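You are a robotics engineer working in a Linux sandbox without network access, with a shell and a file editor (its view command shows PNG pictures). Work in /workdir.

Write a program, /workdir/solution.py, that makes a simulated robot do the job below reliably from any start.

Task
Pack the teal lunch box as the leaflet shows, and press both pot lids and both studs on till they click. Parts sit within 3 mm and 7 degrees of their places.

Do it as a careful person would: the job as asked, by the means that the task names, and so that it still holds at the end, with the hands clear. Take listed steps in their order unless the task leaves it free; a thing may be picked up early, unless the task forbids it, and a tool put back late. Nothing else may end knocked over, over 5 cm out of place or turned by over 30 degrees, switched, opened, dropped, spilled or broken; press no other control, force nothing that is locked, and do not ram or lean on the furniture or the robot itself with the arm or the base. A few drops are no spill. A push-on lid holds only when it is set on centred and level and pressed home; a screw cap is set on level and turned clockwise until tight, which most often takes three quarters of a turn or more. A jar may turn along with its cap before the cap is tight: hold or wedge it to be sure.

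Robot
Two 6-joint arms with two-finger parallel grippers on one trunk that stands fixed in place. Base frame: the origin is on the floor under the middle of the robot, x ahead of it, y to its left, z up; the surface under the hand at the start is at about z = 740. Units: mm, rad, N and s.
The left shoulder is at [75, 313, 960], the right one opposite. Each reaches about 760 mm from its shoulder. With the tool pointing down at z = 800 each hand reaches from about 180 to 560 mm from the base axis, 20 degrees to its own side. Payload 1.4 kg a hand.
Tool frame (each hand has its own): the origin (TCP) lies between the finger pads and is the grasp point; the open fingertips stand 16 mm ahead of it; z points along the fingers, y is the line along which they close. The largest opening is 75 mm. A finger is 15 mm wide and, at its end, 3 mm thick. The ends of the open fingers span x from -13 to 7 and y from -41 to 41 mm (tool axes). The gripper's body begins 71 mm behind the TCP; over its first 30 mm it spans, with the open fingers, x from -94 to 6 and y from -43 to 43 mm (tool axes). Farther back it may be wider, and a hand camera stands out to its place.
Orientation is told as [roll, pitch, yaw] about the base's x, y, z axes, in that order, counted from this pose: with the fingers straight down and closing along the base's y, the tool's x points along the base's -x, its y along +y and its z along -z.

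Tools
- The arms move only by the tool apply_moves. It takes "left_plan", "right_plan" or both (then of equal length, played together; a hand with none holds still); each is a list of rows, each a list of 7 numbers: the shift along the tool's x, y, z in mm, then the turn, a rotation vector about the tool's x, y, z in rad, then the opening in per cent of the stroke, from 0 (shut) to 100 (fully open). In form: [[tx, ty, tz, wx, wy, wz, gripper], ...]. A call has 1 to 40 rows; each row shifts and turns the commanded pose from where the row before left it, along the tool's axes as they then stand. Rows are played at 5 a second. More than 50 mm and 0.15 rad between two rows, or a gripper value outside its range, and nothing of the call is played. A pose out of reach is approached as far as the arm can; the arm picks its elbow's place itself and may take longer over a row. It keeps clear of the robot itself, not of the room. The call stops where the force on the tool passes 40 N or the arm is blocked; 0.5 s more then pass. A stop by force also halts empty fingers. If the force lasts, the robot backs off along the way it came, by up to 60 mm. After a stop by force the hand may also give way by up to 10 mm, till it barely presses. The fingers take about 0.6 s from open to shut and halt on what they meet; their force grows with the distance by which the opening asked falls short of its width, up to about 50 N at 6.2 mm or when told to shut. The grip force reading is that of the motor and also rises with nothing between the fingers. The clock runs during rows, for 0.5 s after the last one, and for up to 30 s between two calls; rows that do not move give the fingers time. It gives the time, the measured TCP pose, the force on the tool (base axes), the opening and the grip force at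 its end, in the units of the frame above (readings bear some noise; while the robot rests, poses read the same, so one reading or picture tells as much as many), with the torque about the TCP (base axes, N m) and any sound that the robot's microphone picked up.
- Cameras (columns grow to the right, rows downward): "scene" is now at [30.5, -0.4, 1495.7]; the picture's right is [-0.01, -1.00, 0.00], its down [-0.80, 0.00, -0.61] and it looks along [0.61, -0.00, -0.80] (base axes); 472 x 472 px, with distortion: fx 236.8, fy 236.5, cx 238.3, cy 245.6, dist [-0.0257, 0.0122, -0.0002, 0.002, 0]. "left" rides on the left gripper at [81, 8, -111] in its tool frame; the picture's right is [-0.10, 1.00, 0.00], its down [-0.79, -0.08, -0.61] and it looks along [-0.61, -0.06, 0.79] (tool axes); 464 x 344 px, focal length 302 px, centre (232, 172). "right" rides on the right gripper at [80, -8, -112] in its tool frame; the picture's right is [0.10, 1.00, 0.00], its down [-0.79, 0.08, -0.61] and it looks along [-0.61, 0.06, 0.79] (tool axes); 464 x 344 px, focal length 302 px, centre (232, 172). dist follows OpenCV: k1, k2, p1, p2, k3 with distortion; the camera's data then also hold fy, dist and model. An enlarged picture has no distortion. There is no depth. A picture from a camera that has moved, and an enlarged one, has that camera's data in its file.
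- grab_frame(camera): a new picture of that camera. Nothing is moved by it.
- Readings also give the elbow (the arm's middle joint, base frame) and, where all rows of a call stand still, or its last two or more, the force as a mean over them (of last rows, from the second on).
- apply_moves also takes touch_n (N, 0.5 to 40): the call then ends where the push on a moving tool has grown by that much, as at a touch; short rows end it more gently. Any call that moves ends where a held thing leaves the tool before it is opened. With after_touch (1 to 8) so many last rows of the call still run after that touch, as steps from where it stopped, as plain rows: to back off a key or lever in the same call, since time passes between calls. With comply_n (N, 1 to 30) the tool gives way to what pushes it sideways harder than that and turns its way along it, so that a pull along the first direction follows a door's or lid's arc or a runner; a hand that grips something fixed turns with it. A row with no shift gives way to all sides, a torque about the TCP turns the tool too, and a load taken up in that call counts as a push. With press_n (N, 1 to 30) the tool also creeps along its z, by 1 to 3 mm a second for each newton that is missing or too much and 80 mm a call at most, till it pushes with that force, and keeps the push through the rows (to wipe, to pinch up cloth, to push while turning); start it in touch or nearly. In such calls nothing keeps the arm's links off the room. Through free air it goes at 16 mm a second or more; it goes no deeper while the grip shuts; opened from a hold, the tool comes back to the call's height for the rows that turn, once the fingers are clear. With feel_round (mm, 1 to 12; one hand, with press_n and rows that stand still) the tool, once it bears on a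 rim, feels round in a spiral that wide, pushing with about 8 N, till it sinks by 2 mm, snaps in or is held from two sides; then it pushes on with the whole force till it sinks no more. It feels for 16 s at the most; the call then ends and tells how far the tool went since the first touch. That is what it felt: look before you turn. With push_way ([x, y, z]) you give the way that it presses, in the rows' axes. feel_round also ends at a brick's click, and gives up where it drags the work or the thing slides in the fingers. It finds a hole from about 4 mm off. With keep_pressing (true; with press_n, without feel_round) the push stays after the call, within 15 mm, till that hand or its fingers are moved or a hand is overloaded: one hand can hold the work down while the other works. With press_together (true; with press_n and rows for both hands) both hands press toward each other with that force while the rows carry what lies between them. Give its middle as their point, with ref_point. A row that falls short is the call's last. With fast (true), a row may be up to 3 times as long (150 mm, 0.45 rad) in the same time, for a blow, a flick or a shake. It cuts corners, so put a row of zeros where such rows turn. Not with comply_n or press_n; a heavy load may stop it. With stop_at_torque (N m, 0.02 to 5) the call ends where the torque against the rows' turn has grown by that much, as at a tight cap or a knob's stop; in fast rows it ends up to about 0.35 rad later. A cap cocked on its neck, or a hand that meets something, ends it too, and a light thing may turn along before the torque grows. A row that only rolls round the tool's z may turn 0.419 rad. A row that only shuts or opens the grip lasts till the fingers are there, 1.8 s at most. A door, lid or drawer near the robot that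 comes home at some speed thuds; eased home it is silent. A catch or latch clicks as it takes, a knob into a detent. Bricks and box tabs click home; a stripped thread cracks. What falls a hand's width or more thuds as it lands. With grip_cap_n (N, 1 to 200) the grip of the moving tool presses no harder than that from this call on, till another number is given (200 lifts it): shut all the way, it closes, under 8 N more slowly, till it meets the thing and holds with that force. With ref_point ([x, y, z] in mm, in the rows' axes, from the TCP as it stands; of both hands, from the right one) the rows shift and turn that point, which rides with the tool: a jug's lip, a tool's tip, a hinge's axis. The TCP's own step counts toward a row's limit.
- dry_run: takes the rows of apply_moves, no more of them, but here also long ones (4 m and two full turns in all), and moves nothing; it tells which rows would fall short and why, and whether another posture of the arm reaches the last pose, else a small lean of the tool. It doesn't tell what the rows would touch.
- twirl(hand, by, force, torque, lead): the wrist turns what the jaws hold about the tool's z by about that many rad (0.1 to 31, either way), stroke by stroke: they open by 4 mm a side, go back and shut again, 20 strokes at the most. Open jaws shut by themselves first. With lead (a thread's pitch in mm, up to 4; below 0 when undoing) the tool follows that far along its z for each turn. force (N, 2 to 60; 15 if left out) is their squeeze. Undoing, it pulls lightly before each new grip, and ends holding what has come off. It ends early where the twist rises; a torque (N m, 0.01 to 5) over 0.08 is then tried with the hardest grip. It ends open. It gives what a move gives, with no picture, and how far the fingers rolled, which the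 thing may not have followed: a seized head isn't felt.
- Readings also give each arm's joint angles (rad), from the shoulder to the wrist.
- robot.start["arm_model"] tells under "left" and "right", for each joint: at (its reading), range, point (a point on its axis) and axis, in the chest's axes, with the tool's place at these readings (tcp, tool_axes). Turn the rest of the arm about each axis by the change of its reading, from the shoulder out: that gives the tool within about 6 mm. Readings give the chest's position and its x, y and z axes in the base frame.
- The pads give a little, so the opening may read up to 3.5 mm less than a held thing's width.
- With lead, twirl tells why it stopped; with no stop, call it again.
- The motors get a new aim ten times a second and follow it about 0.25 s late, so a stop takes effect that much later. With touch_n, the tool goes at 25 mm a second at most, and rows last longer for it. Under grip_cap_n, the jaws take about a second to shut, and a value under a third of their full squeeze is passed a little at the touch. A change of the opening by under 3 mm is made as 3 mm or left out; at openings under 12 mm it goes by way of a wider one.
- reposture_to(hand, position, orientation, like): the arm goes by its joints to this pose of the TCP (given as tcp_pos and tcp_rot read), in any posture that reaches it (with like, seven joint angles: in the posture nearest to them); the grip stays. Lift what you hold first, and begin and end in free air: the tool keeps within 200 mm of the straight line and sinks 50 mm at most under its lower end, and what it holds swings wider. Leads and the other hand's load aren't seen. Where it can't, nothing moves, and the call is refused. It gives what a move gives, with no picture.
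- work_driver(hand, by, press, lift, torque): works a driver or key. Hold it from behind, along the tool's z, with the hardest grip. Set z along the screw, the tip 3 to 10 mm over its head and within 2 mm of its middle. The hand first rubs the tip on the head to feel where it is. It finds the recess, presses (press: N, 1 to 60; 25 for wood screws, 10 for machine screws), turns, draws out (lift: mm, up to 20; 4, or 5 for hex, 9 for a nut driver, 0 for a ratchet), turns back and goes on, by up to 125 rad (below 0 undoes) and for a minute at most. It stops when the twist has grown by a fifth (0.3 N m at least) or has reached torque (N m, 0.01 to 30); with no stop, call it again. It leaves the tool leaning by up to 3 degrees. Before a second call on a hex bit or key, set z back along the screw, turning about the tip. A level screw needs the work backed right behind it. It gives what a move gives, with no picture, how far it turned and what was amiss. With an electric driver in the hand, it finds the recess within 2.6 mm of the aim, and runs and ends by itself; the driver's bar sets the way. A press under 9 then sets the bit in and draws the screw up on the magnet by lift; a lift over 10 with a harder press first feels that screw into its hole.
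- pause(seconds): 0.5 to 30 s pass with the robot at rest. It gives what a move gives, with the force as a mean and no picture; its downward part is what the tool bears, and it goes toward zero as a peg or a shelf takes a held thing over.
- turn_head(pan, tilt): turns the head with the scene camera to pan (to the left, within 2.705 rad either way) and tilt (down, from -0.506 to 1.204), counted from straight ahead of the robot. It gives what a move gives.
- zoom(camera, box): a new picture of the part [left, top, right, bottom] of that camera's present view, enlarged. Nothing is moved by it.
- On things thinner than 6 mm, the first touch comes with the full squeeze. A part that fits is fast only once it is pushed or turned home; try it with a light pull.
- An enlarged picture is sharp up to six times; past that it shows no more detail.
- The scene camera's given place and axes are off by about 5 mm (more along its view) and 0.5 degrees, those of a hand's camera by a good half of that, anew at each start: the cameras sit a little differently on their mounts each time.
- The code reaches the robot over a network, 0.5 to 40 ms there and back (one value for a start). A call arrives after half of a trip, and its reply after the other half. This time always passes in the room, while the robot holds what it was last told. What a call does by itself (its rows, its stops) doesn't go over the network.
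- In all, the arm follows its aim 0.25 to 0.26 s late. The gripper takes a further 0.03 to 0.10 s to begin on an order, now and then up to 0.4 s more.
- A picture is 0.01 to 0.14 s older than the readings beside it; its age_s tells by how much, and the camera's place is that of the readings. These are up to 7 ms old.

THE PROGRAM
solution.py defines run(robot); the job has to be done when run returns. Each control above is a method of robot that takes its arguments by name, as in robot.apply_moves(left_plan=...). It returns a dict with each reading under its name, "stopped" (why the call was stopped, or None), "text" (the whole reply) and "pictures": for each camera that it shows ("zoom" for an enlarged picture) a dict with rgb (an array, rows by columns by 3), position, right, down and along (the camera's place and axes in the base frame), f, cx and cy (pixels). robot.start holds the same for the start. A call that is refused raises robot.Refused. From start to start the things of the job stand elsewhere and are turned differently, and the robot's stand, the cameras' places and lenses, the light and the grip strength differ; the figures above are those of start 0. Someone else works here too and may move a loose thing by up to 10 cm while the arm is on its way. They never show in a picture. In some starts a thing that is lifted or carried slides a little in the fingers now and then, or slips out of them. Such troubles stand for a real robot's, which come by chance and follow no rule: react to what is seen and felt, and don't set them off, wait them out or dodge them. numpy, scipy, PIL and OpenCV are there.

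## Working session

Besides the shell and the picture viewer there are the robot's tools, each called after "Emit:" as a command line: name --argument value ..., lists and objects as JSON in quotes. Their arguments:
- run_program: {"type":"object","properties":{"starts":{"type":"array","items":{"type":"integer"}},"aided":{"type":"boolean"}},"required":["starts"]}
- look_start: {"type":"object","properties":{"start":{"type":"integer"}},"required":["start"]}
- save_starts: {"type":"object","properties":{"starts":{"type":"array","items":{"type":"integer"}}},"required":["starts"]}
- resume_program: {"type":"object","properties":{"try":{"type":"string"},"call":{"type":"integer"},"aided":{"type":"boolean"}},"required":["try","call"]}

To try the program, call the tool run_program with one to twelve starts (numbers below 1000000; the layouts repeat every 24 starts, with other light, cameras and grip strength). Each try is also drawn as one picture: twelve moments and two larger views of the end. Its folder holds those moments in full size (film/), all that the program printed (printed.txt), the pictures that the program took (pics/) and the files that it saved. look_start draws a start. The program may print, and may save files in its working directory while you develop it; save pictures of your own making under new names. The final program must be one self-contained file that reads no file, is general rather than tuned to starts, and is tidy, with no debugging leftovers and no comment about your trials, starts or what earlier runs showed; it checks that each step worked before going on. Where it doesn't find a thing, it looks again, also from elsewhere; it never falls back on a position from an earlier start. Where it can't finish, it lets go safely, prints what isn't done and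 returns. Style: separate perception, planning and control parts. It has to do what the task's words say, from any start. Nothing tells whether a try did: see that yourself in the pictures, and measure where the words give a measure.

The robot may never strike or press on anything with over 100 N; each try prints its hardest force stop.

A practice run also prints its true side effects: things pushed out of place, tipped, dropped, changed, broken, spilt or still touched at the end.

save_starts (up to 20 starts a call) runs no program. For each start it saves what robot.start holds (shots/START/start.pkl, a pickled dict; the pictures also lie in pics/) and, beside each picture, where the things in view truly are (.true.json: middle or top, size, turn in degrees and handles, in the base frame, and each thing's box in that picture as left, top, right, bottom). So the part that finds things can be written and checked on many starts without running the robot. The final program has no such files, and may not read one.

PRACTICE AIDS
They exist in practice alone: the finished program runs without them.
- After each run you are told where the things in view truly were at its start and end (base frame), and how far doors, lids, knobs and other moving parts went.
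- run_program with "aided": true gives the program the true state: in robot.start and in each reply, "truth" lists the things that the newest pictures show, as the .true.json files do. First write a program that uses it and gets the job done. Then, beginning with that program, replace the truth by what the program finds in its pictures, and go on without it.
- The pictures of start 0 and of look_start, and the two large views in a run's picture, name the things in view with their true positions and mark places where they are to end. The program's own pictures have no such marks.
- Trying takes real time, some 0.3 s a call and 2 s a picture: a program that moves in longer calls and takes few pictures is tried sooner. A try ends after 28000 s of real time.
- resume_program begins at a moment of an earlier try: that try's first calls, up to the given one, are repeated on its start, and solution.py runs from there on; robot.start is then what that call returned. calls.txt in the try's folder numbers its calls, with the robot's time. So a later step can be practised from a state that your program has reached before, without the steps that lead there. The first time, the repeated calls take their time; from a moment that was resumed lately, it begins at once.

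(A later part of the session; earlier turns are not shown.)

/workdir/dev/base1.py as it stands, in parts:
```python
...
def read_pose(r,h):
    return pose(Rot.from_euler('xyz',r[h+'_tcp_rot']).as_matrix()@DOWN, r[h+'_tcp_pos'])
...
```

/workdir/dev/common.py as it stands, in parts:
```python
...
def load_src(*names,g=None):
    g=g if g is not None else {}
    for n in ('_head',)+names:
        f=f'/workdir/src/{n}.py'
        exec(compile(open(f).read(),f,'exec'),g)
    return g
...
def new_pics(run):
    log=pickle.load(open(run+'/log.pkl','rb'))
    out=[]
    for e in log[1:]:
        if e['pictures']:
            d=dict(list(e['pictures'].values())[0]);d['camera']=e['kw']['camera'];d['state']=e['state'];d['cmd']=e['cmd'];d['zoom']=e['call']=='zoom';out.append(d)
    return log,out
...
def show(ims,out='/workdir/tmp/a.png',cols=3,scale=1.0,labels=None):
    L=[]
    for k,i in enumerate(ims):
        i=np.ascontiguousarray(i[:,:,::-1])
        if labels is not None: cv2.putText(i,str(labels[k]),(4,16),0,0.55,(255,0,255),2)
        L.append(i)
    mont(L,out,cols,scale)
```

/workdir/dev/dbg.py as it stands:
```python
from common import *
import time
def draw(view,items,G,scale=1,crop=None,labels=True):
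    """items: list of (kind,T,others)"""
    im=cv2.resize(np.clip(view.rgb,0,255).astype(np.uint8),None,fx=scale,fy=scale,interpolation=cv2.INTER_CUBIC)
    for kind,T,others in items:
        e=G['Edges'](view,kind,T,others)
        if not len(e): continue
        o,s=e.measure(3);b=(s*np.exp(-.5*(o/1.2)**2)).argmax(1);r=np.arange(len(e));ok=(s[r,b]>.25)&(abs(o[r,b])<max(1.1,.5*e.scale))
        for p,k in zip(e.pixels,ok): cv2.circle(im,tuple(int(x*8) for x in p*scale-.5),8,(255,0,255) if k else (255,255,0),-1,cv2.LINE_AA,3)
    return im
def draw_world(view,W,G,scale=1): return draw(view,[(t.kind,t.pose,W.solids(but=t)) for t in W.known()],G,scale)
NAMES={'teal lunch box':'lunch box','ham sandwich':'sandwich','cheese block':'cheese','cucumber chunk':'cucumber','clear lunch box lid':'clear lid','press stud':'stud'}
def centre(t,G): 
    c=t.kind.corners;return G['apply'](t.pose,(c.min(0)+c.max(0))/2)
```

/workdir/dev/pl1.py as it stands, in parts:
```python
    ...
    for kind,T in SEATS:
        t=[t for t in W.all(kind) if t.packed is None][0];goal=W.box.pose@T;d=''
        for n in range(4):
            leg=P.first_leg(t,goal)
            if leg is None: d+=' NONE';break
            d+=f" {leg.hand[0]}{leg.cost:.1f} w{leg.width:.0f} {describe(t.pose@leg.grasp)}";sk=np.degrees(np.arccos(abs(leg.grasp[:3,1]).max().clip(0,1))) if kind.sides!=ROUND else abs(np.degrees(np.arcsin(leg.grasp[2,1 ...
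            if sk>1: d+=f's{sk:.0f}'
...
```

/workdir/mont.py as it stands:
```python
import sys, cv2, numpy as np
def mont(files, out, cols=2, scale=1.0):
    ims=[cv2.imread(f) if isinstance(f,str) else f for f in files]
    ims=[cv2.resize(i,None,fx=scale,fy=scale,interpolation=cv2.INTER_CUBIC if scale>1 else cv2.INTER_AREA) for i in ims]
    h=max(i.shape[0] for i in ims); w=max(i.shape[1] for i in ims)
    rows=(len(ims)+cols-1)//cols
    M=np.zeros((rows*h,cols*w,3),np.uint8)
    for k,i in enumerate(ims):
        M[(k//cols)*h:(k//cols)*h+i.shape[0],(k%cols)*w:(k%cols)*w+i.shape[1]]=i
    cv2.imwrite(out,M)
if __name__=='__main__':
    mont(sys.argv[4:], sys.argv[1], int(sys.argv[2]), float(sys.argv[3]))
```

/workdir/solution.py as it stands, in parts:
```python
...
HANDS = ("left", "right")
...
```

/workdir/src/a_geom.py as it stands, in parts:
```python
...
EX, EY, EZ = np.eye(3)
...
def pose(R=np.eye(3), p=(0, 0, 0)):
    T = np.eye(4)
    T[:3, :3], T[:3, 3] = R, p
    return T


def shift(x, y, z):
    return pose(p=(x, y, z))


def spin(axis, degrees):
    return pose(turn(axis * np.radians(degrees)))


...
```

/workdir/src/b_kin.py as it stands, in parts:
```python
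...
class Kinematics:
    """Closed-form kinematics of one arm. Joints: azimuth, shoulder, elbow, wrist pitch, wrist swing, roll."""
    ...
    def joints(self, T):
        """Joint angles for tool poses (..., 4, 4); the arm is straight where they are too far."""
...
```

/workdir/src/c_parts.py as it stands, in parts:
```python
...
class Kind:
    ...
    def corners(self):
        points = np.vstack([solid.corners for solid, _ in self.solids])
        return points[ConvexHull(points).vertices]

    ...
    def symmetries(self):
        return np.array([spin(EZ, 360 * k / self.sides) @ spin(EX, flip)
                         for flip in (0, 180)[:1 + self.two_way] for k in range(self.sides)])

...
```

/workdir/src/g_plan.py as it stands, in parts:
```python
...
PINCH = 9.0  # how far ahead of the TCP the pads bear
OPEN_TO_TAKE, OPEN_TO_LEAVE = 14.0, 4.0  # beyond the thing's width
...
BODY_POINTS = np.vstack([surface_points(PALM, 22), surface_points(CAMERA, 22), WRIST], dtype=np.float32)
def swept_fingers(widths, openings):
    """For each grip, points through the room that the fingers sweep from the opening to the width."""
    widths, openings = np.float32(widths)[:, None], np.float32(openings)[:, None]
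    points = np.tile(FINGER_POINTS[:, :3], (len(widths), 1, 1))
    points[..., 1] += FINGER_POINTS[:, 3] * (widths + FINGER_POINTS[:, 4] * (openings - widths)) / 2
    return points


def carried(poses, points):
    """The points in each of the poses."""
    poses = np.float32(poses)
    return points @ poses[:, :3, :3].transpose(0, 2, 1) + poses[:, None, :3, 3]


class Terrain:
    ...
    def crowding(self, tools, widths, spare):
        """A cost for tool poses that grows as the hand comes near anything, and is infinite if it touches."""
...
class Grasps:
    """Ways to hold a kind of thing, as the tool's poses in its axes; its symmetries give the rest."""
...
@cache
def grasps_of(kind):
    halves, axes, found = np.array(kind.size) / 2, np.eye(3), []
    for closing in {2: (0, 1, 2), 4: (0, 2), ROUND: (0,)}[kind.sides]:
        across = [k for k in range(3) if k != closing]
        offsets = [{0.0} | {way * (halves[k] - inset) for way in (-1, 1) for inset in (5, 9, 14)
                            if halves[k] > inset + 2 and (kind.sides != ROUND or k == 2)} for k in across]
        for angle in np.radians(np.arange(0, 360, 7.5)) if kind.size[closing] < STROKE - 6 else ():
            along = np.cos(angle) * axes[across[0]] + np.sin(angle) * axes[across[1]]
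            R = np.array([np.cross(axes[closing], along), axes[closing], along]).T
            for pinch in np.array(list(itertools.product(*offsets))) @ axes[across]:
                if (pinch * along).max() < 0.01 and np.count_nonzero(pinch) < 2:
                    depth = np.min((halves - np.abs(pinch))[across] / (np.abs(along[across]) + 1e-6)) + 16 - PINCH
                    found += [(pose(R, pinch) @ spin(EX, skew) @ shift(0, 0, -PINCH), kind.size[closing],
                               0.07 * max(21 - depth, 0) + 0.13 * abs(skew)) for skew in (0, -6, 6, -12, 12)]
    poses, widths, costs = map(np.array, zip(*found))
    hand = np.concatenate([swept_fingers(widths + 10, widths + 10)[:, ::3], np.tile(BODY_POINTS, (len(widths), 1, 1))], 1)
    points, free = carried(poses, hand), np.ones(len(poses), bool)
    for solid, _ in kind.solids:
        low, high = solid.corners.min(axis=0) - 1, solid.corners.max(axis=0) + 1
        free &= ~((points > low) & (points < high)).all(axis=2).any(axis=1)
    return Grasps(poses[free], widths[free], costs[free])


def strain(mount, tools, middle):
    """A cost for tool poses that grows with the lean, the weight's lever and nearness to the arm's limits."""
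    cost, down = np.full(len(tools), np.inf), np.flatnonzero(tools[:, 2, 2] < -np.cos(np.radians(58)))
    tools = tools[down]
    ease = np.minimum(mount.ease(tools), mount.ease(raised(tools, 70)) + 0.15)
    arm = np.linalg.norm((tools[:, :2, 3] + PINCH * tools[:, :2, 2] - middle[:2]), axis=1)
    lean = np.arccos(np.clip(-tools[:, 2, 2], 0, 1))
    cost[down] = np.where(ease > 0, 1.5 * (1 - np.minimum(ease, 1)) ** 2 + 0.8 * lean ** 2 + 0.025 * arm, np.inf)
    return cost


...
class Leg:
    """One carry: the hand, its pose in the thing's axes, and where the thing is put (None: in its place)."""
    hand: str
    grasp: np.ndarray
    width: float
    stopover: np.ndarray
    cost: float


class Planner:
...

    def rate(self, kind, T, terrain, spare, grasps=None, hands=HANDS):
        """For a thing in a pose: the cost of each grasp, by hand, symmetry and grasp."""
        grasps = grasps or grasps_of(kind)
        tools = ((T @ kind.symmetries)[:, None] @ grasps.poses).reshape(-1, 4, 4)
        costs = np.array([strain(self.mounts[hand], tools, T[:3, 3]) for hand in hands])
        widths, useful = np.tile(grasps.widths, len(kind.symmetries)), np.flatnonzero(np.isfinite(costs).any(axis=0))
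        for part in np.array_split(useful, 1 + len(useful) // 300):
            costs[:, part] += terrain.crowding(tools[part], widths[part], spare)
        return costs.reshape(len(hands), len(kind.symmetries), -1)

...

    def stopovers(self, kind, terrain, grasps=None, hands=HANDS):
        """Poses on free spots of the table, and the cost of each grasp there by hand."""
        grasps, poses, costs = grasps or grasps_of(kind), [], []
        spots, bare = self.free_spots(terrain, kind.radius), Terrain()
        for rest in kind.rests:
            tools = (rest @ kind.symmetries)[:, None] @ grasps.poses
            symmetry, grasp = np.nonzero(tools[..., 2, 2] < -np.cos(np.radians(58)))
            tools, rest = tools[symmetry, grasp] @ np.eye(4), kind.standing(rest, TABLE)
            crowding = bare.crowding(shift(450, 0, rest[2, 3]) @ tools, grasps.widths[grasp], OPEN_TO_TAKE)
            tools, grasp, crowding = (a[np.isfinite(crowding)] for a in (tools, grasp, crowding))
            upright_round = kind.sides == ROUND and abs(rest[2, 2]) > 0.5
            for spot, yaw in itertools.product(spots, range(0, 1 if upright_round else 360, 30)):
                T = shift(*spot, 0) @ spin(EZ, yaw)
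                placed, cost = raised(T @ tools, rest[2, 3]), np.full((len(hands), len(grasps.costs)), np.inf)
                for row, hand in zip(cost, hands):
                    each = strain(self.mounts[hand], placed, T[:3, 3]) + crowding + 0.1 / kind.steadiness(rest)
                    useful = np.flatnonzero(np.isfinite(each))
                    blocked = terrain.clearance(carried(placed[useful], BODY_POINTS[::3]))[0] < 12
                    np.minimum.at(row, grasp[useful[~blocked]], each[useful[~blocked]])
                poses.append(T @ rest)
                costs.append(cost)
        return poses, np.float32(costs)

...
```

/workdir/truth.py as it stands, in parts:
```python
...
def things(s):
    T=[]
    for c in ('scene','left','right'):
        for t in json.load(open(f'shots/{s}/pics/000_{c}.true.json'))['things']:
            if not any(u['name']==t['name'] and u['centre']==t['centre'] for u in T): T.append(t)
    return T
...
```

View /workdir/tmp/a.png

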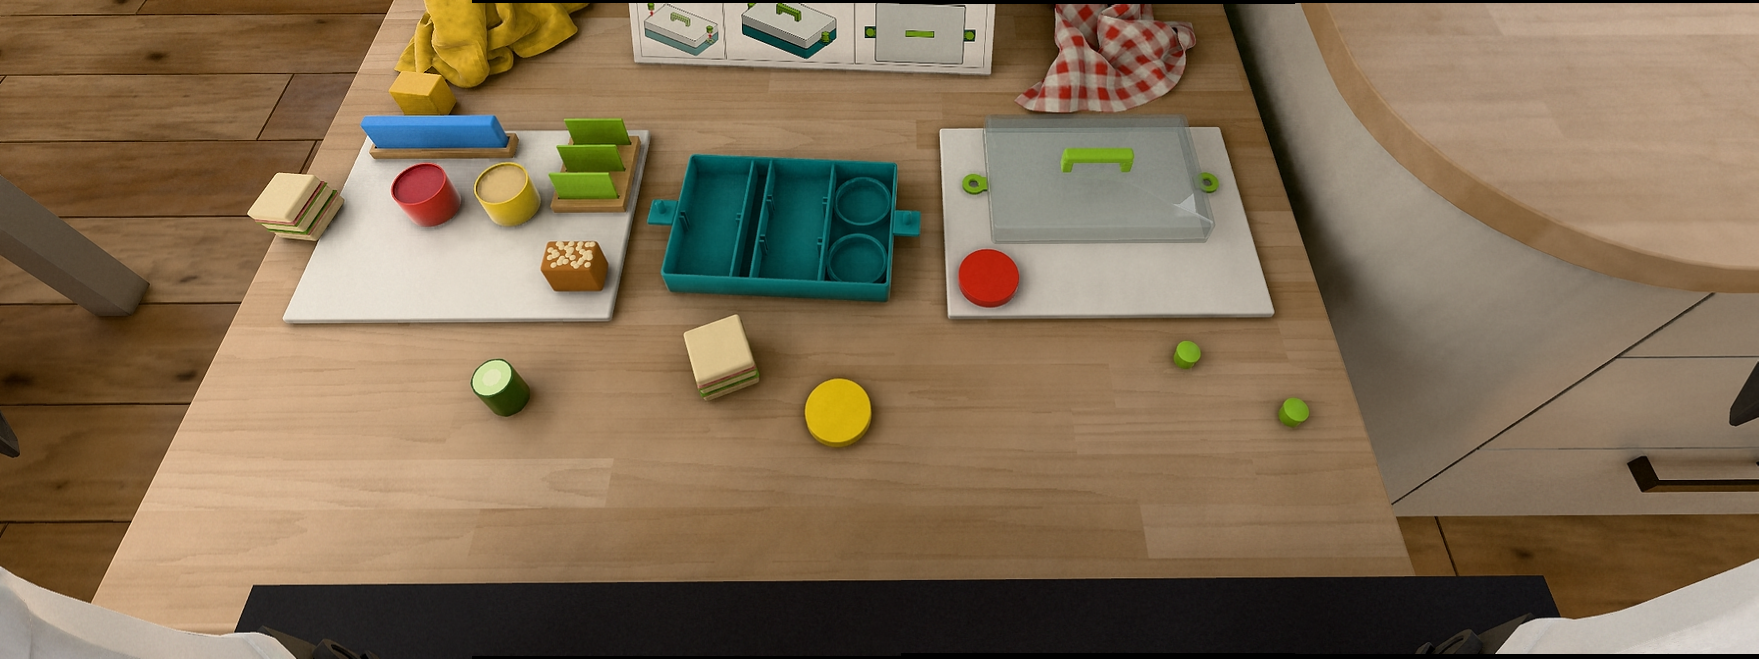

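```bash
cd /workdir/dev && sed -n '/^def run/,$p' ../solution.py; cat ../runs/010_start0/printed.txt | head -20; python3 -c "
from common import *
log,P=new_pics('/workdir/runs/010_start0')
print([(i,p['camera'],p['zoom'],p['rgb'].shape[:2],round(p['f'])) for i,p in enumerate(P)])
print(log[2]['text'] if 'text' in log[2] else '')
print([k for k in log[1]])
"; grep -n "zoom\|turn_head" ../runs/008_start0/solution.py | head; grep -n -A14 "^def run" ../runs/008_start0/solution.py | cut -c1-200
```

```text
def run(robot):
    R=R0(robot)
    try: go(robot,R)
    finally: R.save()
def go(robot,R):
    PARK={h:tool([190,s*520,1020],s*35) for h,s in(('left',1),('right',-1))}
    for h in HANDS: jmove(R,h,PARK[h])
    things=robot.start['truth']
    def view(h,p,yaw,lean,size,d=210):
        T=tool([0,0,0],yaw,lean);ray=unit(T[:3,:3]@[-.55,0,.83]);cam=np.array(p)-ray*d
        T[:3,3]=cam-T[:3,:3]@[81,0,-111]
        if T[2,3]<p[2]+55: T[2,3]=p[2]+55
        U=T.copy();U[2,3]=900
        if Kinematics(h).ease(T)<0: print('far',p);return
        if Kinematics(h).ease(U)>0: jmove(R,h,U,0)
        jmove(R,h,T)
        P=R.call('grab_frame',camera=h)['pictures'][h];c=np.array([P['right'],P['down'],P['along']])@(p-np.array(P['position']));u,v=c[:2]/c[2]*P['f']+[P['cx'],P['cy']]
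        w=(size/c[2]*P['f']+90)/2;u=np.clip(u,w,464-w);v=np.clip(v,w*.74,344-w*.74)
        R.call('zoom',camera=h,box=[int(u-w),int(v-w*.74),int(u+w),int(v+w*.74)])
        if Kinematics(h).ease(U)>0: jmove(R,h,U,0)
    at=lambda n:min([np.array(t['centre']) for t in things if t['name']==n],key=lambda p:p[0])
    for n,yaws in(('ham sandwich',(-20,25)),('cucumber chunk',(0,)),('flapjack',(30,)),('red pot',(0,)),('yellow pot',(10,)),('cheese block',(20,))):
        for y in yaws: view('left',at(n),y,22,60)
    # fine motion
    jmove(R,'left',tool([500,150,870],0,10))
    rng=np.random.default_rng(0)
    for d in [(0,0,-10),(1,0,0),(1,0,0),(1,0,0),(1,0,0),(-1,0,0),(-1,0,0),(-1,0,0),(-1,0,0),(-1,0,0),(0,0,0),(0,1,0),(0,1,0),(0,1,0),(0,-1,0),(0,-1,0),(0,-1,0),(0,0,6),(0,0,-6),(0,0,-2),(0,0,-2),(0,0,-2),(0,0,-15),(0,0,2),(0,0,2),(0,0,2),(0,0,15)]+[rng.normal(size=3)*s for s in (2,2,2,2,5,5,5,5,5,1,1,1,3,3,3,3,8,8,8)]:
        R.move('left',shift(*d)@R.cmd['left'])
    R.call('pause',seconds=3)
    jmove(R,'left',PARK['left'])
    for n,yaws,size in(('yellow pot lid',(40,),60),('red pot lid',(0,),60),('press stud',(0,),20),('clear lunch box lid',(0,50),160)):
        for y in yaws: view('right',at(n),y,25,size,200 if size<100 else 260)
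    jmove(R,'right',PARK['right'])
    # self collision probes
    jmove(R,'left',tool([330,250,900]))
    for y in(0,150,300,450):
      for z in(765,850,930):
        for yaw,lean,side in((0,0,0),(90,0,0),(-90,0,0),(0,-25,0),(90,0,25),(90,0,-25),(45,0,0),(-45,0,0)):
            rows=[];P=R.cmd['left']
            for x in (330,280,250,230,210,190,170,150):
                Q=tool([x,y,z],yaw,lean,side);D=inv(P)@Q;rows.append([*D[:3,3],*Rot.from_matrix(D[:3,:3]).as_rotvec(),100]);P=Q
            R.call('dry_run',left_plan=[[float(v) for v in r] for r in rows]);R.log[-1]['probe']=(y,z,yaw,lean,side)
    R.save()
far [685. 529. 762.]
[(0, 'left', False, (344, 464), 302), (1, 'left', True, (344, 464), 799), (2, 'left', False, (344, 464), 302), (3, 'left', True, (344, 464), 799), (4, 'left', False, (344, 464), 302), (5, 'left', True, (344, 464), 804), (6, 'left', False, (344, 464), 302), (7, 'left', True, (344, 464), 804), (8, 'left', False, (344, 464), 302), (9, 'left', True, (344, 464), 804), (10, 'left', False, (344, 464), 302), (11, 'left', True, (344, 464), 798), (12, 'right', False, (344, 464), 302), (13, 'right', True, (344, 464), 790), (14, 'right', False, (344, 464), 302), (15, 'right', True, (344, 464), 786), (16, 'right', False, (344, 464), 302), (17, 'right', True, (344, 464), 1176), (18, 'right', False, (344, 464), 302), (19, 'right', True, (344, 464), 506), (20, 'right', False, (344, 464), 302), (21, 'right', True, (344, 464), 511)]
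time: 5.3
left_tcp_pos: [190.7, 521.6, 1019.4]
left_tcp_rot: [0.004, -0.002, 0.606]
left_ft_force: [0.0, -0.4, -0.4]
left_ft_torque: [0.02, 0.0, -0.04]
left_gripper_width: 75.0
left_grasp_force: 0.0
left_joint angles: [-0.974, 0.105, 0.0, 1.557, 1.477, 1.574, -0.368]
left_elbow: [87.0, 339.0, 1222.9]
right_tcp_pos: [187.3, -520.4, 1018.1]
right_tcp_rot: [-0.004, -0.004, -0.616]
right_ft_force: [1.7, -3.6, 1.2]
right_ft_torque: [-0.08, 0.02, -0.01]
right_gripper_width: 75.0
right_grasp_force: 0.1
right_joint angles: [-0.983, 0.093, 0.0, 1.576, 1.468, 1.573, -0.367]
right_elbow: [85.0, -337.1, 1223.0]
right joints allow a turn about the tool's z of: [2.618, -1.745]
chest position: [0.1, 0.1, 959.9]
chest axes: [[1.0, 0.0, 0.0], [0.0, 1.0, 0.0], [0.0, 0.0, 1.0]]
head pan, tilt: [-0.005, 0.92]
['stopped', 'text', 'time', 'left_tcp_pos', 'left_tcp_rot', 'left_ft_force', 'left_ft_torque', 'left_gripper_width', 'left_grasp_force', 'left_joint angles', 'left_elbow', 'right_tcp_pos', 'right_tcp_rot', 'right_ft_force', 'right_ft_torque', 'right_gripper_width', 'right_grasp_force', 'right_joint angles', 'right_elbow', "left joints allow a turn about the tool's z of", 'chest position', 'chest axes', 'head pan, tilt', 'truth', 'pictures', 'call', 'n', 'kw', 'cmd', 'state']
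265:            R.call('zoom',camera='scene',box=[int(u),int(v),int(u)+int(size),int(v)+int(size)])
267:    R.call('zoom',camera='scene',box=[int(u-size/2),int(v-size/2),int(u+size/2),int(v+size/2)])
250:def run(robot):
251-    R=R0(robot);sc=robot.start['pictures']['scene']
252-    PARK={h:tool([190,s*520,1020],s*35) for h,s in(('left',1),('right',-1))}
253-    def park():
254-        n=int(max(np.linalg.norm(R.cmd[h][:3,3]-PARK[h][:3,3])/45 for h in HANDS))+1
255-        n=max(n,int(max(gap(R.cmd[h],PARK[h])[1] for h in HANDS)/7.5)+1)
256-        R.call('apply_moves',**{h+'_plan':R.rows(h,PARK[h],n=n) for h in HANDS})
257-    park()
258-    full=R.call('grab_frame',camera='scene')['pictures']['scene']
259-    C=np.array([full['right'],full['down'],full['along']])
260-    pts=np.array([[x,y,z] for x in(140,790) for y in(-620,720) for z in(740,790)])-full['position'];c=pts@C.T
261-    uv=c[:,:2]/c[:,2:]*full['f']+[full['cx'],full['cy']];lo,hi=np.maximum(uv.min(0),0),np.minimum(uv.max(0),472)
262-    size=472*full['f']/900;n=np.ceil((hi-lo-8)/(size-8)).astype(int)
263-    for v in np.linspace(lo[1],hi[1]-size,n[1]):
264-        for u in np.linspace(lo[0],hi[0]-size,n[0]):
```

```bash
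cd /workdir/dev && python3 -c "
from common import *
log,P=new_pics('/workdir/runs/010_start0')
show([P[i]['rgb'] for i in (0,9,13,17,18,21)],cols=3)
"; sed -n 265,300p ../runs/008_start0/solution.py | cut -c1-200
```

```text
            R.call('zoom',camera='scene',box=[int(u),int(v),int(u)+int(size),int(v)+int(size)])
    c=C@(np.array([800,np.mean([t['centre'][1] for t in robot.start['truth'] if t['name']=='teal lunch box']),860])-full['position']);u,v=c[:2]/c[2]*full['f']+[full['cx'],full['cy']]
    R.call('zoom',camera='scene',box=[int(u-size/2),int(v-size/2),int(u+size/2),int(v+size/2)])
    things=[]
    for e in R.log:
        for t in e.get('truth',[]):
            if not any(t['name']==u['name'] and np.linalg.norm(np.subtract(t['centre'],u['centre']))<5 for u in things): things.append(t)
    pickle.dump(things,open('things.pkl','wb'))
    rng=np.random.default_rng(int(sc['f']*10));K={h:Kinematics(h) for h in HANDS}
    def view(h,p,back):
        for k in range(400):
            az=np.degrees(np.arctan2(*(p-K[h].base)[1::-1]));T=tool(p,az+rng.uniform(-100,100),rng.uniform(-30,10+k/8))
            T=raised(T,back)@shift(-back*.4,0,0)
            if K[h].ease(T)>.5 and apply(T,[95,0,-111])[2]>850 and apply(T,[95,0,-111])[0]>200:
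                R.move(h,T,still=1);R.call('grab_frame',camera=h);return
    B=np.array([t['centre'] for t in things if t['name']=='teal lunch box'][0],float)
    for h,names in(('left',('ice pack','ham sandwich','cheese block','flapjack','cucumber chunk','red pot','yellow pot')),('right',('red pot lid','yellow pot lid','press stud','clear lunch box lid')))
        R.move(h,tool([330,220 if h=='left' else -220,950]))
        view(h,B,120)
        for t in sorted([t for t in things if t['name'] in names],key=lambda t:abs(t['centre'][1])): view(h,np.array(t['centre'],float),85 if h=='left' else 95)
        park()
    R.save()
```

View /workdir/tmp/a.png

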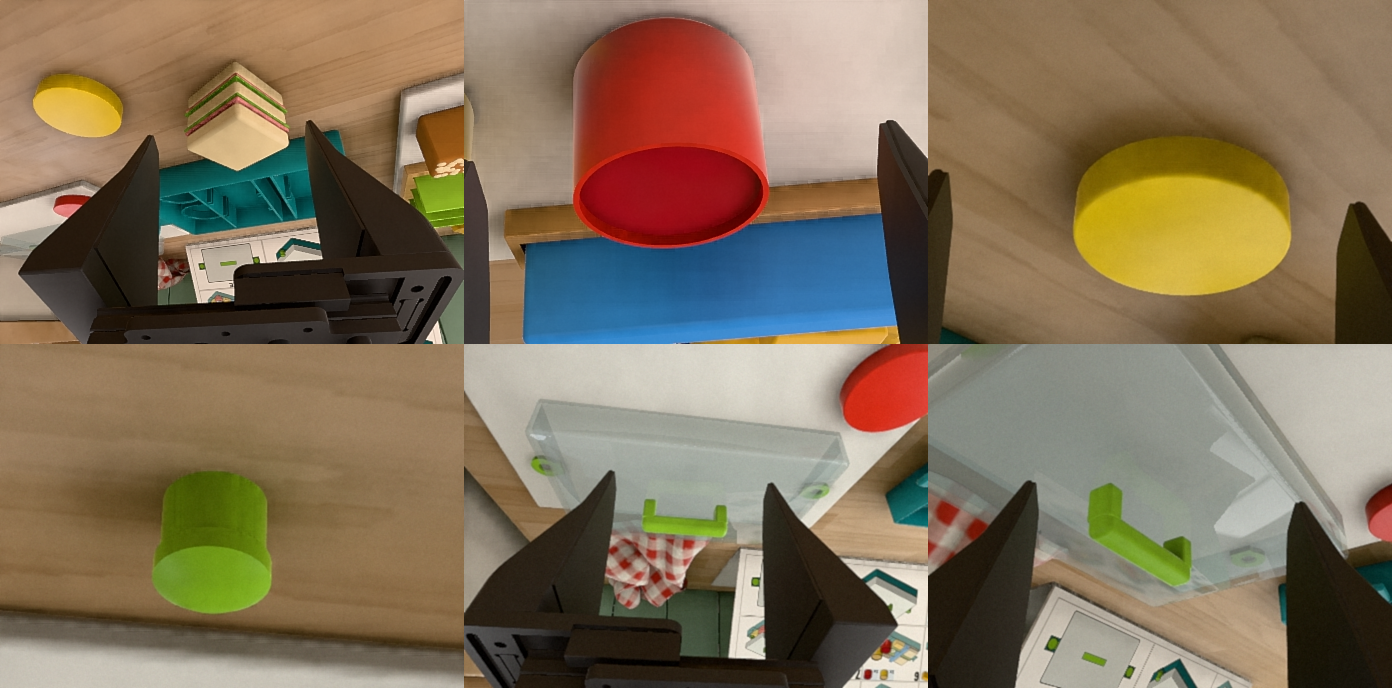

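```bash
cd /workdir/dev && python3 -c "
from common import *
G=load_src('a_geom','b_kin',g=globals())
from base1 import read_pose
log=pickle.load(open('/workdir/runs/010_start0/log.pkl','rb'));K=Kinematics('left')
E=[e for e in log if e['call']=='apply_moves' and 'left_plan' in e['kw']]
pc=pr=None
np.set_printoptions(precision=1,suppress=True,linewidth=220,formatter={'float':lambda x:'%5.1f'%x})
for e in E:
    c=K.joints(e['cmd']['left'])*1e3;r=K.joints(read_pose(e,'left'))*1e3
    if len(e['kw']['left_plan'])==1 and pc is not None: print(c-pc,r-pr,c-r)
    pc,pr=c,r
"; cd ..; python3 -c "
import pickle
for s in (5,7,9,0): print([(t['name'],t['centre'],t['tilt']) for t in pickle.load(open(f'runs/008_start{s}/things.pkl','rb')) if t['centre'][0]>660 or 'ice' in t['name']])"
```

```text
[  0.0   5.6  30.0 -35.5   0.0   0.0] [ -1.5   5.8  27.1 -28.4  -4.5  -3.6] [ -3.4   5.7  -1.9  -1.4  -6.0  -8.4]
[  0.7   4.7  -8.4   3.7   0.1   0.6] [ -1.0   1.9   0.6  -0.3  -0.5  -1.1] [ -1.8   8.5 -10.9   2.5  -5.4  -6.7]
[  0.7   4.7  -8.5   3.7   0.1   0.6] [  1.6   2.8  -4.9   1.8   1.2   1.6] [ -2.8  10.5 -14.5   4.4  -6.5  -7.7]
[  0.6   4.8  -8.6   3.8   0.1   0.6] [ -0.9   3.6  -6.4  -1.0  -1.3  -0.6] [ -1.2  11.8 -16.7   9.2  -5.1  -6.4]
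[  0.6   4.8  -8.7   3.8   0.1   0.6] [  0.0   6.1 -10.5   1.0   0.8  -0.8] [ -0.6  10.4 -14.8  12.0  -5.8  -4.9]
[ -0.6  -4.8   8.7  -3.8  -0.1  -0.6] [ -0.3  -0.4  -0.0   0.5  -0.0  -0.3] [ -1.0   6.1  -6.2   7.7  -5.8  -5.3]
[ -0.6  -4.8   8.6  -3.8  -0.1  -0.6] [ -0.3  -1.0   7.7   0.5   0.3   0.3] [ -1.3   2.2  -5.3   3.5  -6.3  -6.3]
[ -0.7  -4.7   8.5  -3.7  -0.1  -0.6] [ -1.0  -3.4  12.2  -3.6   0.4  -1.3] [ -1.0   0.9  -9.0   3.4  -6.8  -5.6]
[ -0.7  -4.7   8.4  -3.7  -0.1  -0.6] [ -0.6  -1.7   0.6   0.2  -0.4  -0.5] [ -1.1  -2.1  -1.2  -0.4  -6.5  -5.8]
[ -0.7  -4.7   8.3  -3.6  -0.1  -0.6] [ -1.0  -5.0  10.2  -4.2   0.1  -1.0] [ -0.7  -1.8  -3.0   0.1  -6.7  -5.4]
[  0.0   0.0   0.0   0.0   0.0   0.0] [ -0.1  -0.5   0.8  -0.4  -0.0  -0.1] [ -0.7  -1.3  -3.9   0.5  -6.7  -5.3]
[  2.0  -1.6   2.8  -1.3   0.3   2.0] [  2.4  -5.2  10.8  -5.6   0.1   0.4] [ -1.1   2.3 -11.8   4.8  -6.5  -3.7]
[  2.0  -1.6   2.8  -1.3   0.3   2.0] [  1.1  -3.8   4.3  -0.6   0.2   1.1] [ -0.1   4.5 -13.4   4.0  -6.3  -2.8]
[  2.0  -1.5   2.8  -1.3   0.3   2.0] [  1.8   2.2  -1.9   0.6   0.4   0.7] [  0.1   0.7  -8.7   2.1  -6.4  -1.6]
[ -2.0   1.5  -2.8   1.3  -0.3  -2.0] [ -1.8   1.4  -6.2   2.9  -0.9  -1.7] [ -0.1   0.9  -5.3   0.5  -5.8  -1.9]
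[ -2.0   1.6  -2.8   1.3  -0.3  -2.0] [ -1.6  -1.0   2.2  -2.8  -1.5   0.5] [ -0.5   3.5 -10.3   4.6  -4.7  -4.3]
[ -2.0   1.6  -2.8   1.3  -0.3  -2.0] [ -2.4   0.9  -1.1   0.3  -0.2  -1.3] [ -0.1   4.2 -12.0   5.6  -4.8  -4.9]
[  0.0  -3.6 -17.5  21.1   0.0   0.0] [  1.7   0.6 -21.1  17.9   1.4   0.8] [ -1.8  -0.0  -8.4   8.8  -6.2  -5.7]
[  0.0   3.6  17.5 -21.1   0.0   0.0] [ -1.5  -0.4  16.3 -13.3  -1.5  -1.6] [ -0.3   4.0  -7.2   1.0  -4.6  -4.1]
[  0.0   1.3   5.6  -7.0   0.0   0.0] [  0.5   0.0   8.3  -8.4   0.1   0.5] [ -0.8   5.3 -10.0   2.5  -4.7  -4.6]
[  0.0   1.4   5.5  -6.9   0.0   0.0] [ -0.6   0.4   5.3  -8.2   1.4   0.5] [ -0.2   6.3  -9.7   3.8  -6.1  -5.1]
[  0.0   1.5   5.4  -6.9   0.0   0.0] [  1.4  -0.4   7.1  -6.7   0.1   0.4] [ -1.5   8.1 -11.4   3.6  -6.1  -5.5]
[  0.0  12.8  37.5 -50.3   0.0   0.0] [ -1.5  20.0  21.0 -40.9  -0.2  -1.5] [ -0.1   0.9   5.1  -5.8  -5.9  -4.0]
[  0.0  -1.9  -4.7   6.6   0.0   0.0] [ -0.5  -0.7   1.6   0.9   0.7   0.4] [  0.4  -0.3  -1.2  -0.1  -6.6  -4.4]
[  0.0  -1.8  -4.8   6.6   0.0   0.0] [ -0.6  -1.2  -1.2   0.5  -0.9  -1.5] [  1.0  -1.0  -4.8   6.0  -5.7  -3.0]
[  0.0  -1.8  -4.9   6.7   0.0   0.0] [  1.3  -5.1   1.8   3.2   0.2   1.2] [ -0.3   2.3 -11.5   9.5  -5.9  -4.2]
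[  0.0 -11.5 -39.7  51.2   0.0   0.0] [  1.9  -9.3 -40.1  49.4  -0.0  -0.1] [ -2.2   0.1 -11.1  11.3  -5.9  -4.1]
[ -0.4   0.8  -6.5   5.7  -0.1  -0.4] [ -0.4  -0.4  -7.3   5.8  -0.7  -0.3] [ -2.1   1.3 -10.3  11.2  -5.3  -4.2]
[ -2.0   2.3  -6.9   4.8  -0.3  -2.0] [ -1.8   1.1  -6.8   5.7  -0.1  -0.7] [ -2.3   2.4 -10.4  10.3  -5.5  -5.4]
[  5.5  10.2 -12.5   2.1   0.9   5.4] [  3.9   1.6  -8.8   1.8   0.5   1.2] [ -0.8  11.0 -14.1  10.5  -5.1  -1.1]
[ -4.1 -10.0  17.6  -7.3  -0.7  -4.1] [ -2.7   1.1   1.7   1.7  -0.8  -0.9] [ -2.2  -0.1   1.8   1.5  -5.0  -4.3]
[-10.1 -45.5 105.6 -59.5  -1.7  -9.9] [ -9.0 -41.9 104.8 -55.6   0.1  -7.3] [ -3.2  -3.8   2.6  -2.5  -6.7  -6.9]
[ -8.1 -10.0  23.8 -13.4  -1.3  -8.0] [ -7.8 -12.0  30.4 -15.5  -2.3  -6.9] [ -3.5  -1.7  -4.0  -0.4  -5.7  -8.0]
[ 12.0   1.5   0.1  -2.2   2.0  11.9] [ 10.2   1.5  -5.1   0.9   1.6   2.3] [ -1.6  -1.7   1.2  -3.5  -5.3   1.6]
[ -2.0  32.8 -65.0  32.3  -0.3  -2.0] [ -0.6  22.4 -51.5  17.9  -0.9  -0.9] [ -3.0   8.7 -12.3  10.9  -4.7   0.6]
[  4.0  22.4 -24.9   2.3   0.7   3.9] [  2.7  24.7 -28.9   4.2   0.3   1.6] [ -1.7   6.5  -8.2   9.0  -4.4   2.9]
[ -1.5  -3.6   5.6  -1.9  -0.3  -1.5] [ -3.1   0.4   2.1   1.9  -0.6  -0.3] [ -0.1   2.5  -4.8   5.2  -4.0   1.7]
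[ -1.1  -4.1   7.9  -3.8  -0.2  -1.1] [ -0.8  -0.6   6.3  -0.3  -0.4  -1.1] [ -0.4  -1.0  -3.3   1.8  -3.7   1.7]
[  0.8   1.8  -4.6   2.8   0.1   0.8] [  0.9   1.2  -2.6   1.4  -0.0  -0.1] [ -0.5  -0.4  -5.3   3.2  -3.6   2.6]
[ -2.1 -10.0   8.4   1.8  -0.3  -2.1] [ -1.1  -8.6   4.0  -0.8   0.3   0.2] [ -1.5  -1.8  -0.9   5.8  -4.2   0.3]
[ -4.4  23.1 -59.5  36.6  -0.7  -4.4] [ -2.7  15.5 -48.4  28.5   0.8   1.5] [ -3.3   5.8 -12.0  13.9  -5.8  -5.6]
[  7.3  14.8 -29.6  14.5   1.2   7.2] [  4.7  14.0 -31.8  17.9  -0.1  -0.3] [ -0.7   6.6  -9.8  10.5  -4.5   1.9]
[  8.0 -15.1   3.7  11.0   1.3   7.9] [  8.5  -4.8   1.7   9.7  -0.8   6.0] [ -1.2  -3.8  -7.9  11.8  -2.4   3.8]
[ 29.5  55.4 -111.2  54.3   4.9  29.2] [ 30.0  43.3 -108.6  58.4   2.3  29.9] [ -1.6   8.4 -10.5   7.7   0.2   3.1]
[ -5.8 -52.5  73.8 -21.0  -1.0  -5.7] [ -5.2 -46.1  72.7 -16.8  -1.3  -0.7] [ -2.2   1.9  -9.3   3.5   0.6  -2.0]
[  0.1 -56.2  85.7 -29.5   0.0   0.1] [ -0.3 -56.4  83.7 -27.3  -0.0  -0.2] [ -1.9   2.1  -7.2   1.3   0.6  -1.6]
[('ice pack', [686.0, 464.0, 749.0], 86), ('cucumber chunk', [665.0, 282.0, 766.0], 19)]
[('ice pack', [684.0, 435.0, 765.0], 0), ('cheese block', [710.0, 291.0, 762.0], 0)]
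[('ice pack', [430.0, 468.0, 747.0], 90)]
[('ice pack', [618.0, 487.0, 775.0], 0), ('cheese block', [685.0, 529.0, 762.0], 0)]
```

```bash
cd /workdir && export OMP_NUM_THREADS=1 OPENBLAS_NUM_THREADS=1 && python3 - <<'E'
s=open('src/g_plan.py').read()
a=s.index('@cache\ndef grasps_of');b=s.index('def strain(')
s=s[:a]+'''def pinch_offsets(half):
    """Where the pads may bear on a face that reaches so far from its middle."""
    if half < 12:
        return {0.0} | {way * max(8.5 - half, half - 5) for way in (-1, 1)}
    return {way * offset for offset in (0, half - 5, half - 10, half - 15, *(12, 40) * (half > 60)) for way in (-1, 1)}


@cache
def grasps_of(kind):
    halves, axes, found = np.array(kind.size) / 2, np.eye(3), []
    for closing in {2: (0, 1, 2), 4: (0, 2), ROUND: (0,)}[kind.sides]:
        across = [k for k in range(3) if k != closing]
        offsets = [pinch_offsets(halves[k]) if kind.sides != ROUND or k == 2 else {0.0} for k in across]
        for angle in np.radians(np.arange(0, 360, 7.5)) if kind.size[closing] < STROKE - 6 else ():
            along = np.cos(angle) * axes[across[0]] + np.sin(angle) * axes[across[1]]
            R = np.array([np.cross(axes[closing], along), axes[closing], along]).T
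            for pinch in np.array(list(itertools.product(*offsets))) @ axes[across]:
                margins = np.maximum(halves - np.abs(pinch), 0)[across]
                if (pinch * along).max() < 0.01 and (np.count_nonzero(pinch) < 2 or margins.min() > 9):
                    depth = min(margins.min(), 14) + 16 - PINCH
                    found.append((pose(R, pinch) @ shift(0, 0, -PINCH), kind.size[closing], 0.07 * (21 - depth)))
    poses, widths, costs = map(np.array, zip(*found))
    hand = np.concatenate([swept_fingers(widths + 10, widths + 10)[:, ::3], np.tile(BODY_POINTS, (len(widths), 1, 1))], 1)
    points, free = carried(poses, hand), np.ones(len(poses), bool)
    for solid, _ in kind.solids:
        low, high = solid.corners.min(axis=0) - 1, solid.corners.max(axis=0) + 1
        free &= ~((points > low) & (points < high)).all(axis=2).any(axis=1)
    return Grasps(poses[free], widths[free], costs[free])


def skewed(degrees):
    """Tips the pads against the faces that they take; the thing rights itself in them as it is lifted."""
    return shift(0, 0, PINCH) @ spin(EX, degrees) @ shift(0, 0, -PINCH)


'''+s[b:]
a=s.index('    def rate(');b=s.index('    def stopovers(')
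s=s[:a]+'''    def rate(self, kind, T, terrain, spare, grasps=None, hands=HANDS, skew=0):
        """For a thing in a pose: the cost of each grasp, by hand, symmetry and grasp."""
        grasps = grasps or grasps_of(kind)
        tools = ((T @ kind.symmetries)[:, None] @ (grasps.poses @ skewed(skew))).reshape(-1, 4, 4)
        costs = np.array([strain(self.mounts[hand], tools, T[:3, 3]) for hand in hands]) + 0.15 * abs(skew)
        widths, useful = np.tile(grasps.widths, len(kind.symmetries)), np.flatnonzero(np.isfinite(costs).any(axis=0))
        for part in np.array_split(useful, 1 + len(useful) // 300):
            costs[:, part] += terrain.crowding(tools[part], widths[part], spare)
        return costs.reshape(len(hands), len(kind.symmetries), -1)

    def first_leg(self, thing, goal):
        """The first carry of the cheapest way to the goal, with up to two stopovers to change grip or hand."""
        kind, terrain, grasps = thing.kind, self.terrain(but=thing), grasps_of(thing.kind)
        onward, stopovers, skews = self.rate(kind, goal, terrain, OPEN_TO_LEAVE).min(axis=1)[None], [None], []
        taking = []
        for pair in ((0,), (-6, 6), (-12, 12), (-18, 18)):
            if not taking or (np.min(taking, axis=(0, 2)) + onward).min() > self.LEG_COST + pair[1] / 6:
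                taking += [self.rate(kind, thing.pose, terrain, OPEN_TO_TAKE, skew=s) + grasps.costs for s in pair]
                skews += pair
        taking = np.array(taking)
        start = taking.min(axis=(0, 2))
        if (start + onward).min() > 2 * self.LEG_COST:
            poses, costs = self.stopovers(kind, terrain)
            stopovers += poses
            if poses:
                flat, base = costs.reshape(len(poses), -1), np.tile(grasps.costs, len(HANDS)) + self.LEG_COST
                rest = (flat + base + onward.ravel()).min(axis=1)
                by_two = (flat + rest[:, None]).min(axis=0)
                rest = np.minimum(rest, (flat + base + by_two).min(axis=1))
                onward = np.concatenate([onward, costs + rest[:, None, None]])
        total = start + onward
        if not np.isfinite(total.min()):
            return None
        stop, hand, grasp = np.unravel_index(total.argmin(), total.shape)
        skew, symmetry = np.unravel_index(taking[:, hand, :, grasp].argmin(), (len(skews), len(kind.symmetries)))
        return Leg(HANDS[hand], kind.symmetries[symmetry] @ grasps.poses[grasp], skews[skew], grasps.widths[grasp],
                   stopovers[stop], total.min())

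'''+s[b:]
s=s.replace('''    grasp: np.ndarray
    width: float
    stopover''','''    grasp: np.ndarray
    skew: float
    width: float
    stopover''')
open('src/g_plan.py','w').write(s)
s=open('dev/pl1.py').read()
a=s.index(";sk=np.degrees");b=s.index("            if sk>1")
s=s[:a]+";sk=abs(leg.skew)\n"+s[b:]
s=s.replace("t=[t for t in W.all(kind) if t.packed is None][0];goal=W.box.pose@T;d=''","t=[t for t in W.all(kind) if t.packed is None][0];goal=W.box.pose@T;d=''\n        if t.pose is None: o.append('LOST '+kind.name);t.pose=goal;t.packed=T;continue")
open('dev/pl1.py','w').write(s)
E
cd dev; (python3 pl1.py 0 2 4 6 8 10 > ../tmp/o1.txt 2>&1 &  python3 pl1.py 1 3 5 7 9 11 > ../tmp/o2.txt 2>&1; wait); cat ../tmp/o1.txt ../tmp/o2.txt
```

```text
Traceback (most recent call last):
  File "/workdir/dev/pl1.py", line 29, in <module>
    leg=P.first_leg(t,goal)
  File "/workdir/src/g_plan.py", line 164, in first_leg
    kind, terrain, grasps = thing.kind, self.terrain(but=thing), grasps_of(thing.kind)
                                                                 ~~~~~~~~~^^^^^^^^^^^^
  File "/workdir/src/g_plan.py", line 97, in grasps_of
    offsets = [pinch_offsets(halves[k]) if kind.sides != ROUND or k == 2 else {0.0} for k in across]
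               ~~~~~~~~~~~~~^^^^^^^^^^^
  File "/workdir/src/g_plan.py", line 89, in pinch_offsets
    return {way * offset for offset in (0, half - 5, half - 10, half - 15, *(12, 40) * (half > 60)) for way in (-1, 1)}
                                                                            ~~~~~~~~~^~~~~~~~~~~~~
TypeError: can't multiply sequence by non-int of type 'numpy.bool'
Traceback (most recent call last):
  File "/workdir/dev/pl1.py", line 29, in <module>
    leg=P.first_leg(t,goal)
  File "/workdir/src/g_plan.py", line 164, in first_leg
    kind, terrain, grasps = thing.kind, self.terrain(but=thing), grasps_of(thing.kind)
                                                                 ~~~~~~~~~^^^^^^^^^^^^
  File "/workdir/src/g_plan.py", line 97, in grasps_of
    offsets = [pinch_offsets(halves[k]) if kind.sides != ROUND or k == 2 else {0.0} for k in across]
               ~~~~~~~~~~~~~^^^^^^^^^^^
  File "/workdir/src/g_plan.py", line 89, in pinch_offsets
    return {way * offset for offset in (0, half - 5, half - 10, half - 15, *(12, 40) * (half > 60)) for way in (-1, 1)}
                                                                            ~~~~~~~~~^~~~~~~~~~~~~
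TypeError: can't multiply sequence by non-int of type 'numpy.bool'
```

```bash
cd /workdir && export OMP_NUM_THREADS=1 OPENBLAS_NUM_THREADS=1 && python3 - <<'E'
s=open('src/g_plan.py').read()
s=s.replace('''    return {way * offset for offset in (0, half - 5, half - 10, half - 15, *(12, 40) * (half > 60)) for way in (-1, 1)}''','''    offsets = [0, half - 5, half - 10, half - 15] + ([12, 40] if half > 60 else [])
    return {way * offset for offset in offsets for way in (-1, 1)}''')
open('src/g_plan.py','w').write(s)
E
cd dev; (python3 pl1.py 0 2 4 6 8 10 > ../tmp/o1.txt 2>&1 &  python3 pl1.py 1 3 5 7 9 11 > ../tmp/o2.txt 2>&1; wait); cat ../tmp/o1.txt ../tmp/o2.txt
```

```text
== 0 1 s: divider l1.7 w61 L27; divider l1.1 w61 L21; divider l0.0 w3 L1; ice pack l5.3 w15 L37s12; sandwich l2.6 w52 L15; sandwich l6.4 w52 L26> l2.5 w52 L0; cheese l4.1 w48 L52; cucumber l0.5 w35 L15; flapjack l2.5 w48 L22; red pot l0.5 w52 L15; y pot l0.8 w52 L22; red pot l r3.8 w58 L7; y pot lid l3.6 w58 L22; clear lid r2.0 w69 L53; stud l2.1 w20 L45; stud r1.5 w20 L30
== 2 1 s: divider l0.0 w3 L3; divider l0.0 w3 L1; divider l0.2 w3 L7; ice pack l12.8 w15 L37s18> l3.0 w15 L0; sandwich l2.3 w52 L8; sandwich l5.7 w52 L8s18; cheese l2.1 w48 L0; cucumber l1.6 w35 L30; flapjack l2.3 w48 L15; red pot l1.0 w52 L30; y pot l0.5 w52 L7; red pot l NONE; y pot lid l6.4 w58 L30s12; clear lid r2.1 w13 L53; stud l1.5 w20 L30; stud NONE
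== 4 2 s: divider l1.7 w61 L28; divider l1.1 w61 L22; divider l0.0 w3 L1; ice pack l6.8 w15 L45s18; sandwich l3.1 w52 L7; sandwich l2.5 w52 L7; cheese l7.9 w44 L30> r3.6 w48 L38; cucumber l0.5 w35 L15; flapjack l2.5 w48 L15; red pot l0.6 w52 L15; y pot l0.6 w52 L22; red pot l NONE; y pot lid r7.7 w58 L0> l3.3 w58 L15; clear lid r1.9 w69 L53; stud r4.7 w20 L0> l0.9 w20 L0; stud r4.0 w20 L45
== 6 1 s: divider l0.0 w3 L3; divider l1.1 w61 L20; divider l0.0 w3 L7; ice pack l7.0 w15 L37s18; sandwich l3.5 w52 L15s6; sandwich l2.5 w52 L0; cheese l4.1 w48 L0s12; cucumber l0.5 w35 L15; flapjack l2.4 w48 L22; red pot l0.4 w52 L0; y pot l0.8 w52 L22; red pot l r2.7 w58 L0; y pot lid r4.1 w58 L30; clear lid r1.2 w69 L30; stud l2.0 w20 L45; stud r1.0 w20 L0
== 8 1 s: divider l0.0 w3 L2; divider l0.1 w3 L14; divider l1.1 w61 L22; ice pack l2.9 w15 L23; sandwich l2.6 w52 L8; sandwich l6.4 w52 L37> l2.5 w52 L0; cheese l2.0 w48 L8; cucumber l1.8 w35 L38; flapjack l2.5 w48 L22; red pot l0.4 w52 L0; y pot l0.7 w52 L22; red pot l NONE; y pot lid NONE; clear lid r1.1 w69 L30; stud l1.1 w20 L15; stud r1.0 w20 L0
== 10 1 s: divider l1.9 w61 L36; divider l1.4 w61 L30; divider l0.8 w3 L23; ice pack l2.9 w15 L22; sandwich NONE; sandwich l2.6 w52 L7; cheese l2.0 w48 L15; cucumber l0.8 w35 L30; flapjack l3.2 w48 L37; red pot l1.1 w52 L30; y pot l1.8 w52 L37; red pot l r2.7 w58 L0; y pot lid r3.2 w58 L22; clear lid r1.2 w69 L30; stud l4.6 w20 L53s6; stud r1.2 w20 L15
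== 1 1 s: divider l1.9 w61 L35; divider l1.4 w61 L29; divider l0.7 w3 L22; ice pack l2.9 w15 L22; sandwich NONE; sandwich l2.6 w52 L7; cheese l2.1 w48 L15; cucumber r0.8 w35 L30; flapjack l3.1 w48 L37; red pot l0.8 w52 L30; y pot l1.8 w52 L37; red pot l r2.7 w58 L0; y pot lid r3.1 w58 L22; clear lid r1.1 w69 L30; stud l2.4 w20 L45; stud r1.1 w20 L0
== 3 2 s: divider l0.0 w3 L6; divider l1.3 w61 L28; divider l0.2 w3 L14; ice pack l3.5 w15 L15; sandwich NONE; sandwich NONE; cheese l2.0 w48 L15; cucumber l0.8 w35 L30; flapjack l2.8 w48 L30; red pot l0.6 w52 L12; y pot l1.7 w52 L37; red pot l r2.7 w58 L0; y pot lid r2.7 w58 L0; clear lid r0.6 w13 L7; stud r3.7 w20 L22; stud r0.9 w20 L0
== 5 2 s: divider l1.7 w61 L28; divider l1.1 w3 L14; divider l1.1 w61 L22; ice pack NONE; sandwich NONE; sandwich l3.3 w52 L12; cheese l2.1 w48 L15; cucumber l5.8 w35 L34> l0.6 w35 L22; flapjack l2.8 w48 L30; red pot l0.6 w52 L22; y pot l1.7 w52 L37; red pot l r2.7 w58 L0; y pot lid r3.5 w58 L23; clear lid r1.0 w69 L30; stud r4.6 w20 L0> l0.9 w20 L0; stud r0.9 w20 L0
== 7 1 s: divider l1.7 w61 L27; divider l1.1 w61 L22; divider l0.0 w3 L1; ice pack l6.3 w15 L37s18; sandwich l2.9 w52 L0; sandwich l2.5 w52 L0; cheese l3.3 w48 L45; cucumber l0.5 w35 L15; flapjack l2.4 w48 L22; red pot l0.4 w52 L0; y pot l0.9 w52 L23; red pot l r3.4 w58 L15; y pot lid l4.3 w58 L22; clear lid r2.0 w69 L53; stud r9.7 w20 L45s12> l0.9 w20 L0; stud r1.7 w20 L37
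== 9 1 s: divider l2.0 w61 L38; divider l1.7 w61 L37; divider l1.3 w61 L30; ice pack l14.7 w50 L38> r4.6 w15 L38s6; sandwich NONE; sandwich l3.7 w52 L9; cheese l2.3 w48 L23; cucumber l1.2 w35 L30; flapjack l4.5 w48 L37; red pot l1.4 w52 L37; LOST yellow pot; red pot l NONE; y pot lid r2.9 w58 L15; clear lid r1.0 w69 L30; stud l1.3 w20 L7; stud r1.0 w20 L0
== 11 1 s: divider l1.7 w61 L29; divider l1.3 w61 L29; divider l0.4 w3 L23; ice pack l5.7 w15 L22s18; sandwich NONE; sandwich l2.7 w52 L15; cheese l3.2 w48 L8s6; cucumber l0.6 w35 L22; flapjack l2.9 w48 L30; red pot l0.7 w52 L23; y pot l1.6 w52 L30; red pot l r2.7 w58 L0; y pot lid r3.0 w58 L15; clear lid r1.0 w69 L30; stud r4.6 w20 L0> l0.9 w20 L0; stud r1.0 w20 L0
```

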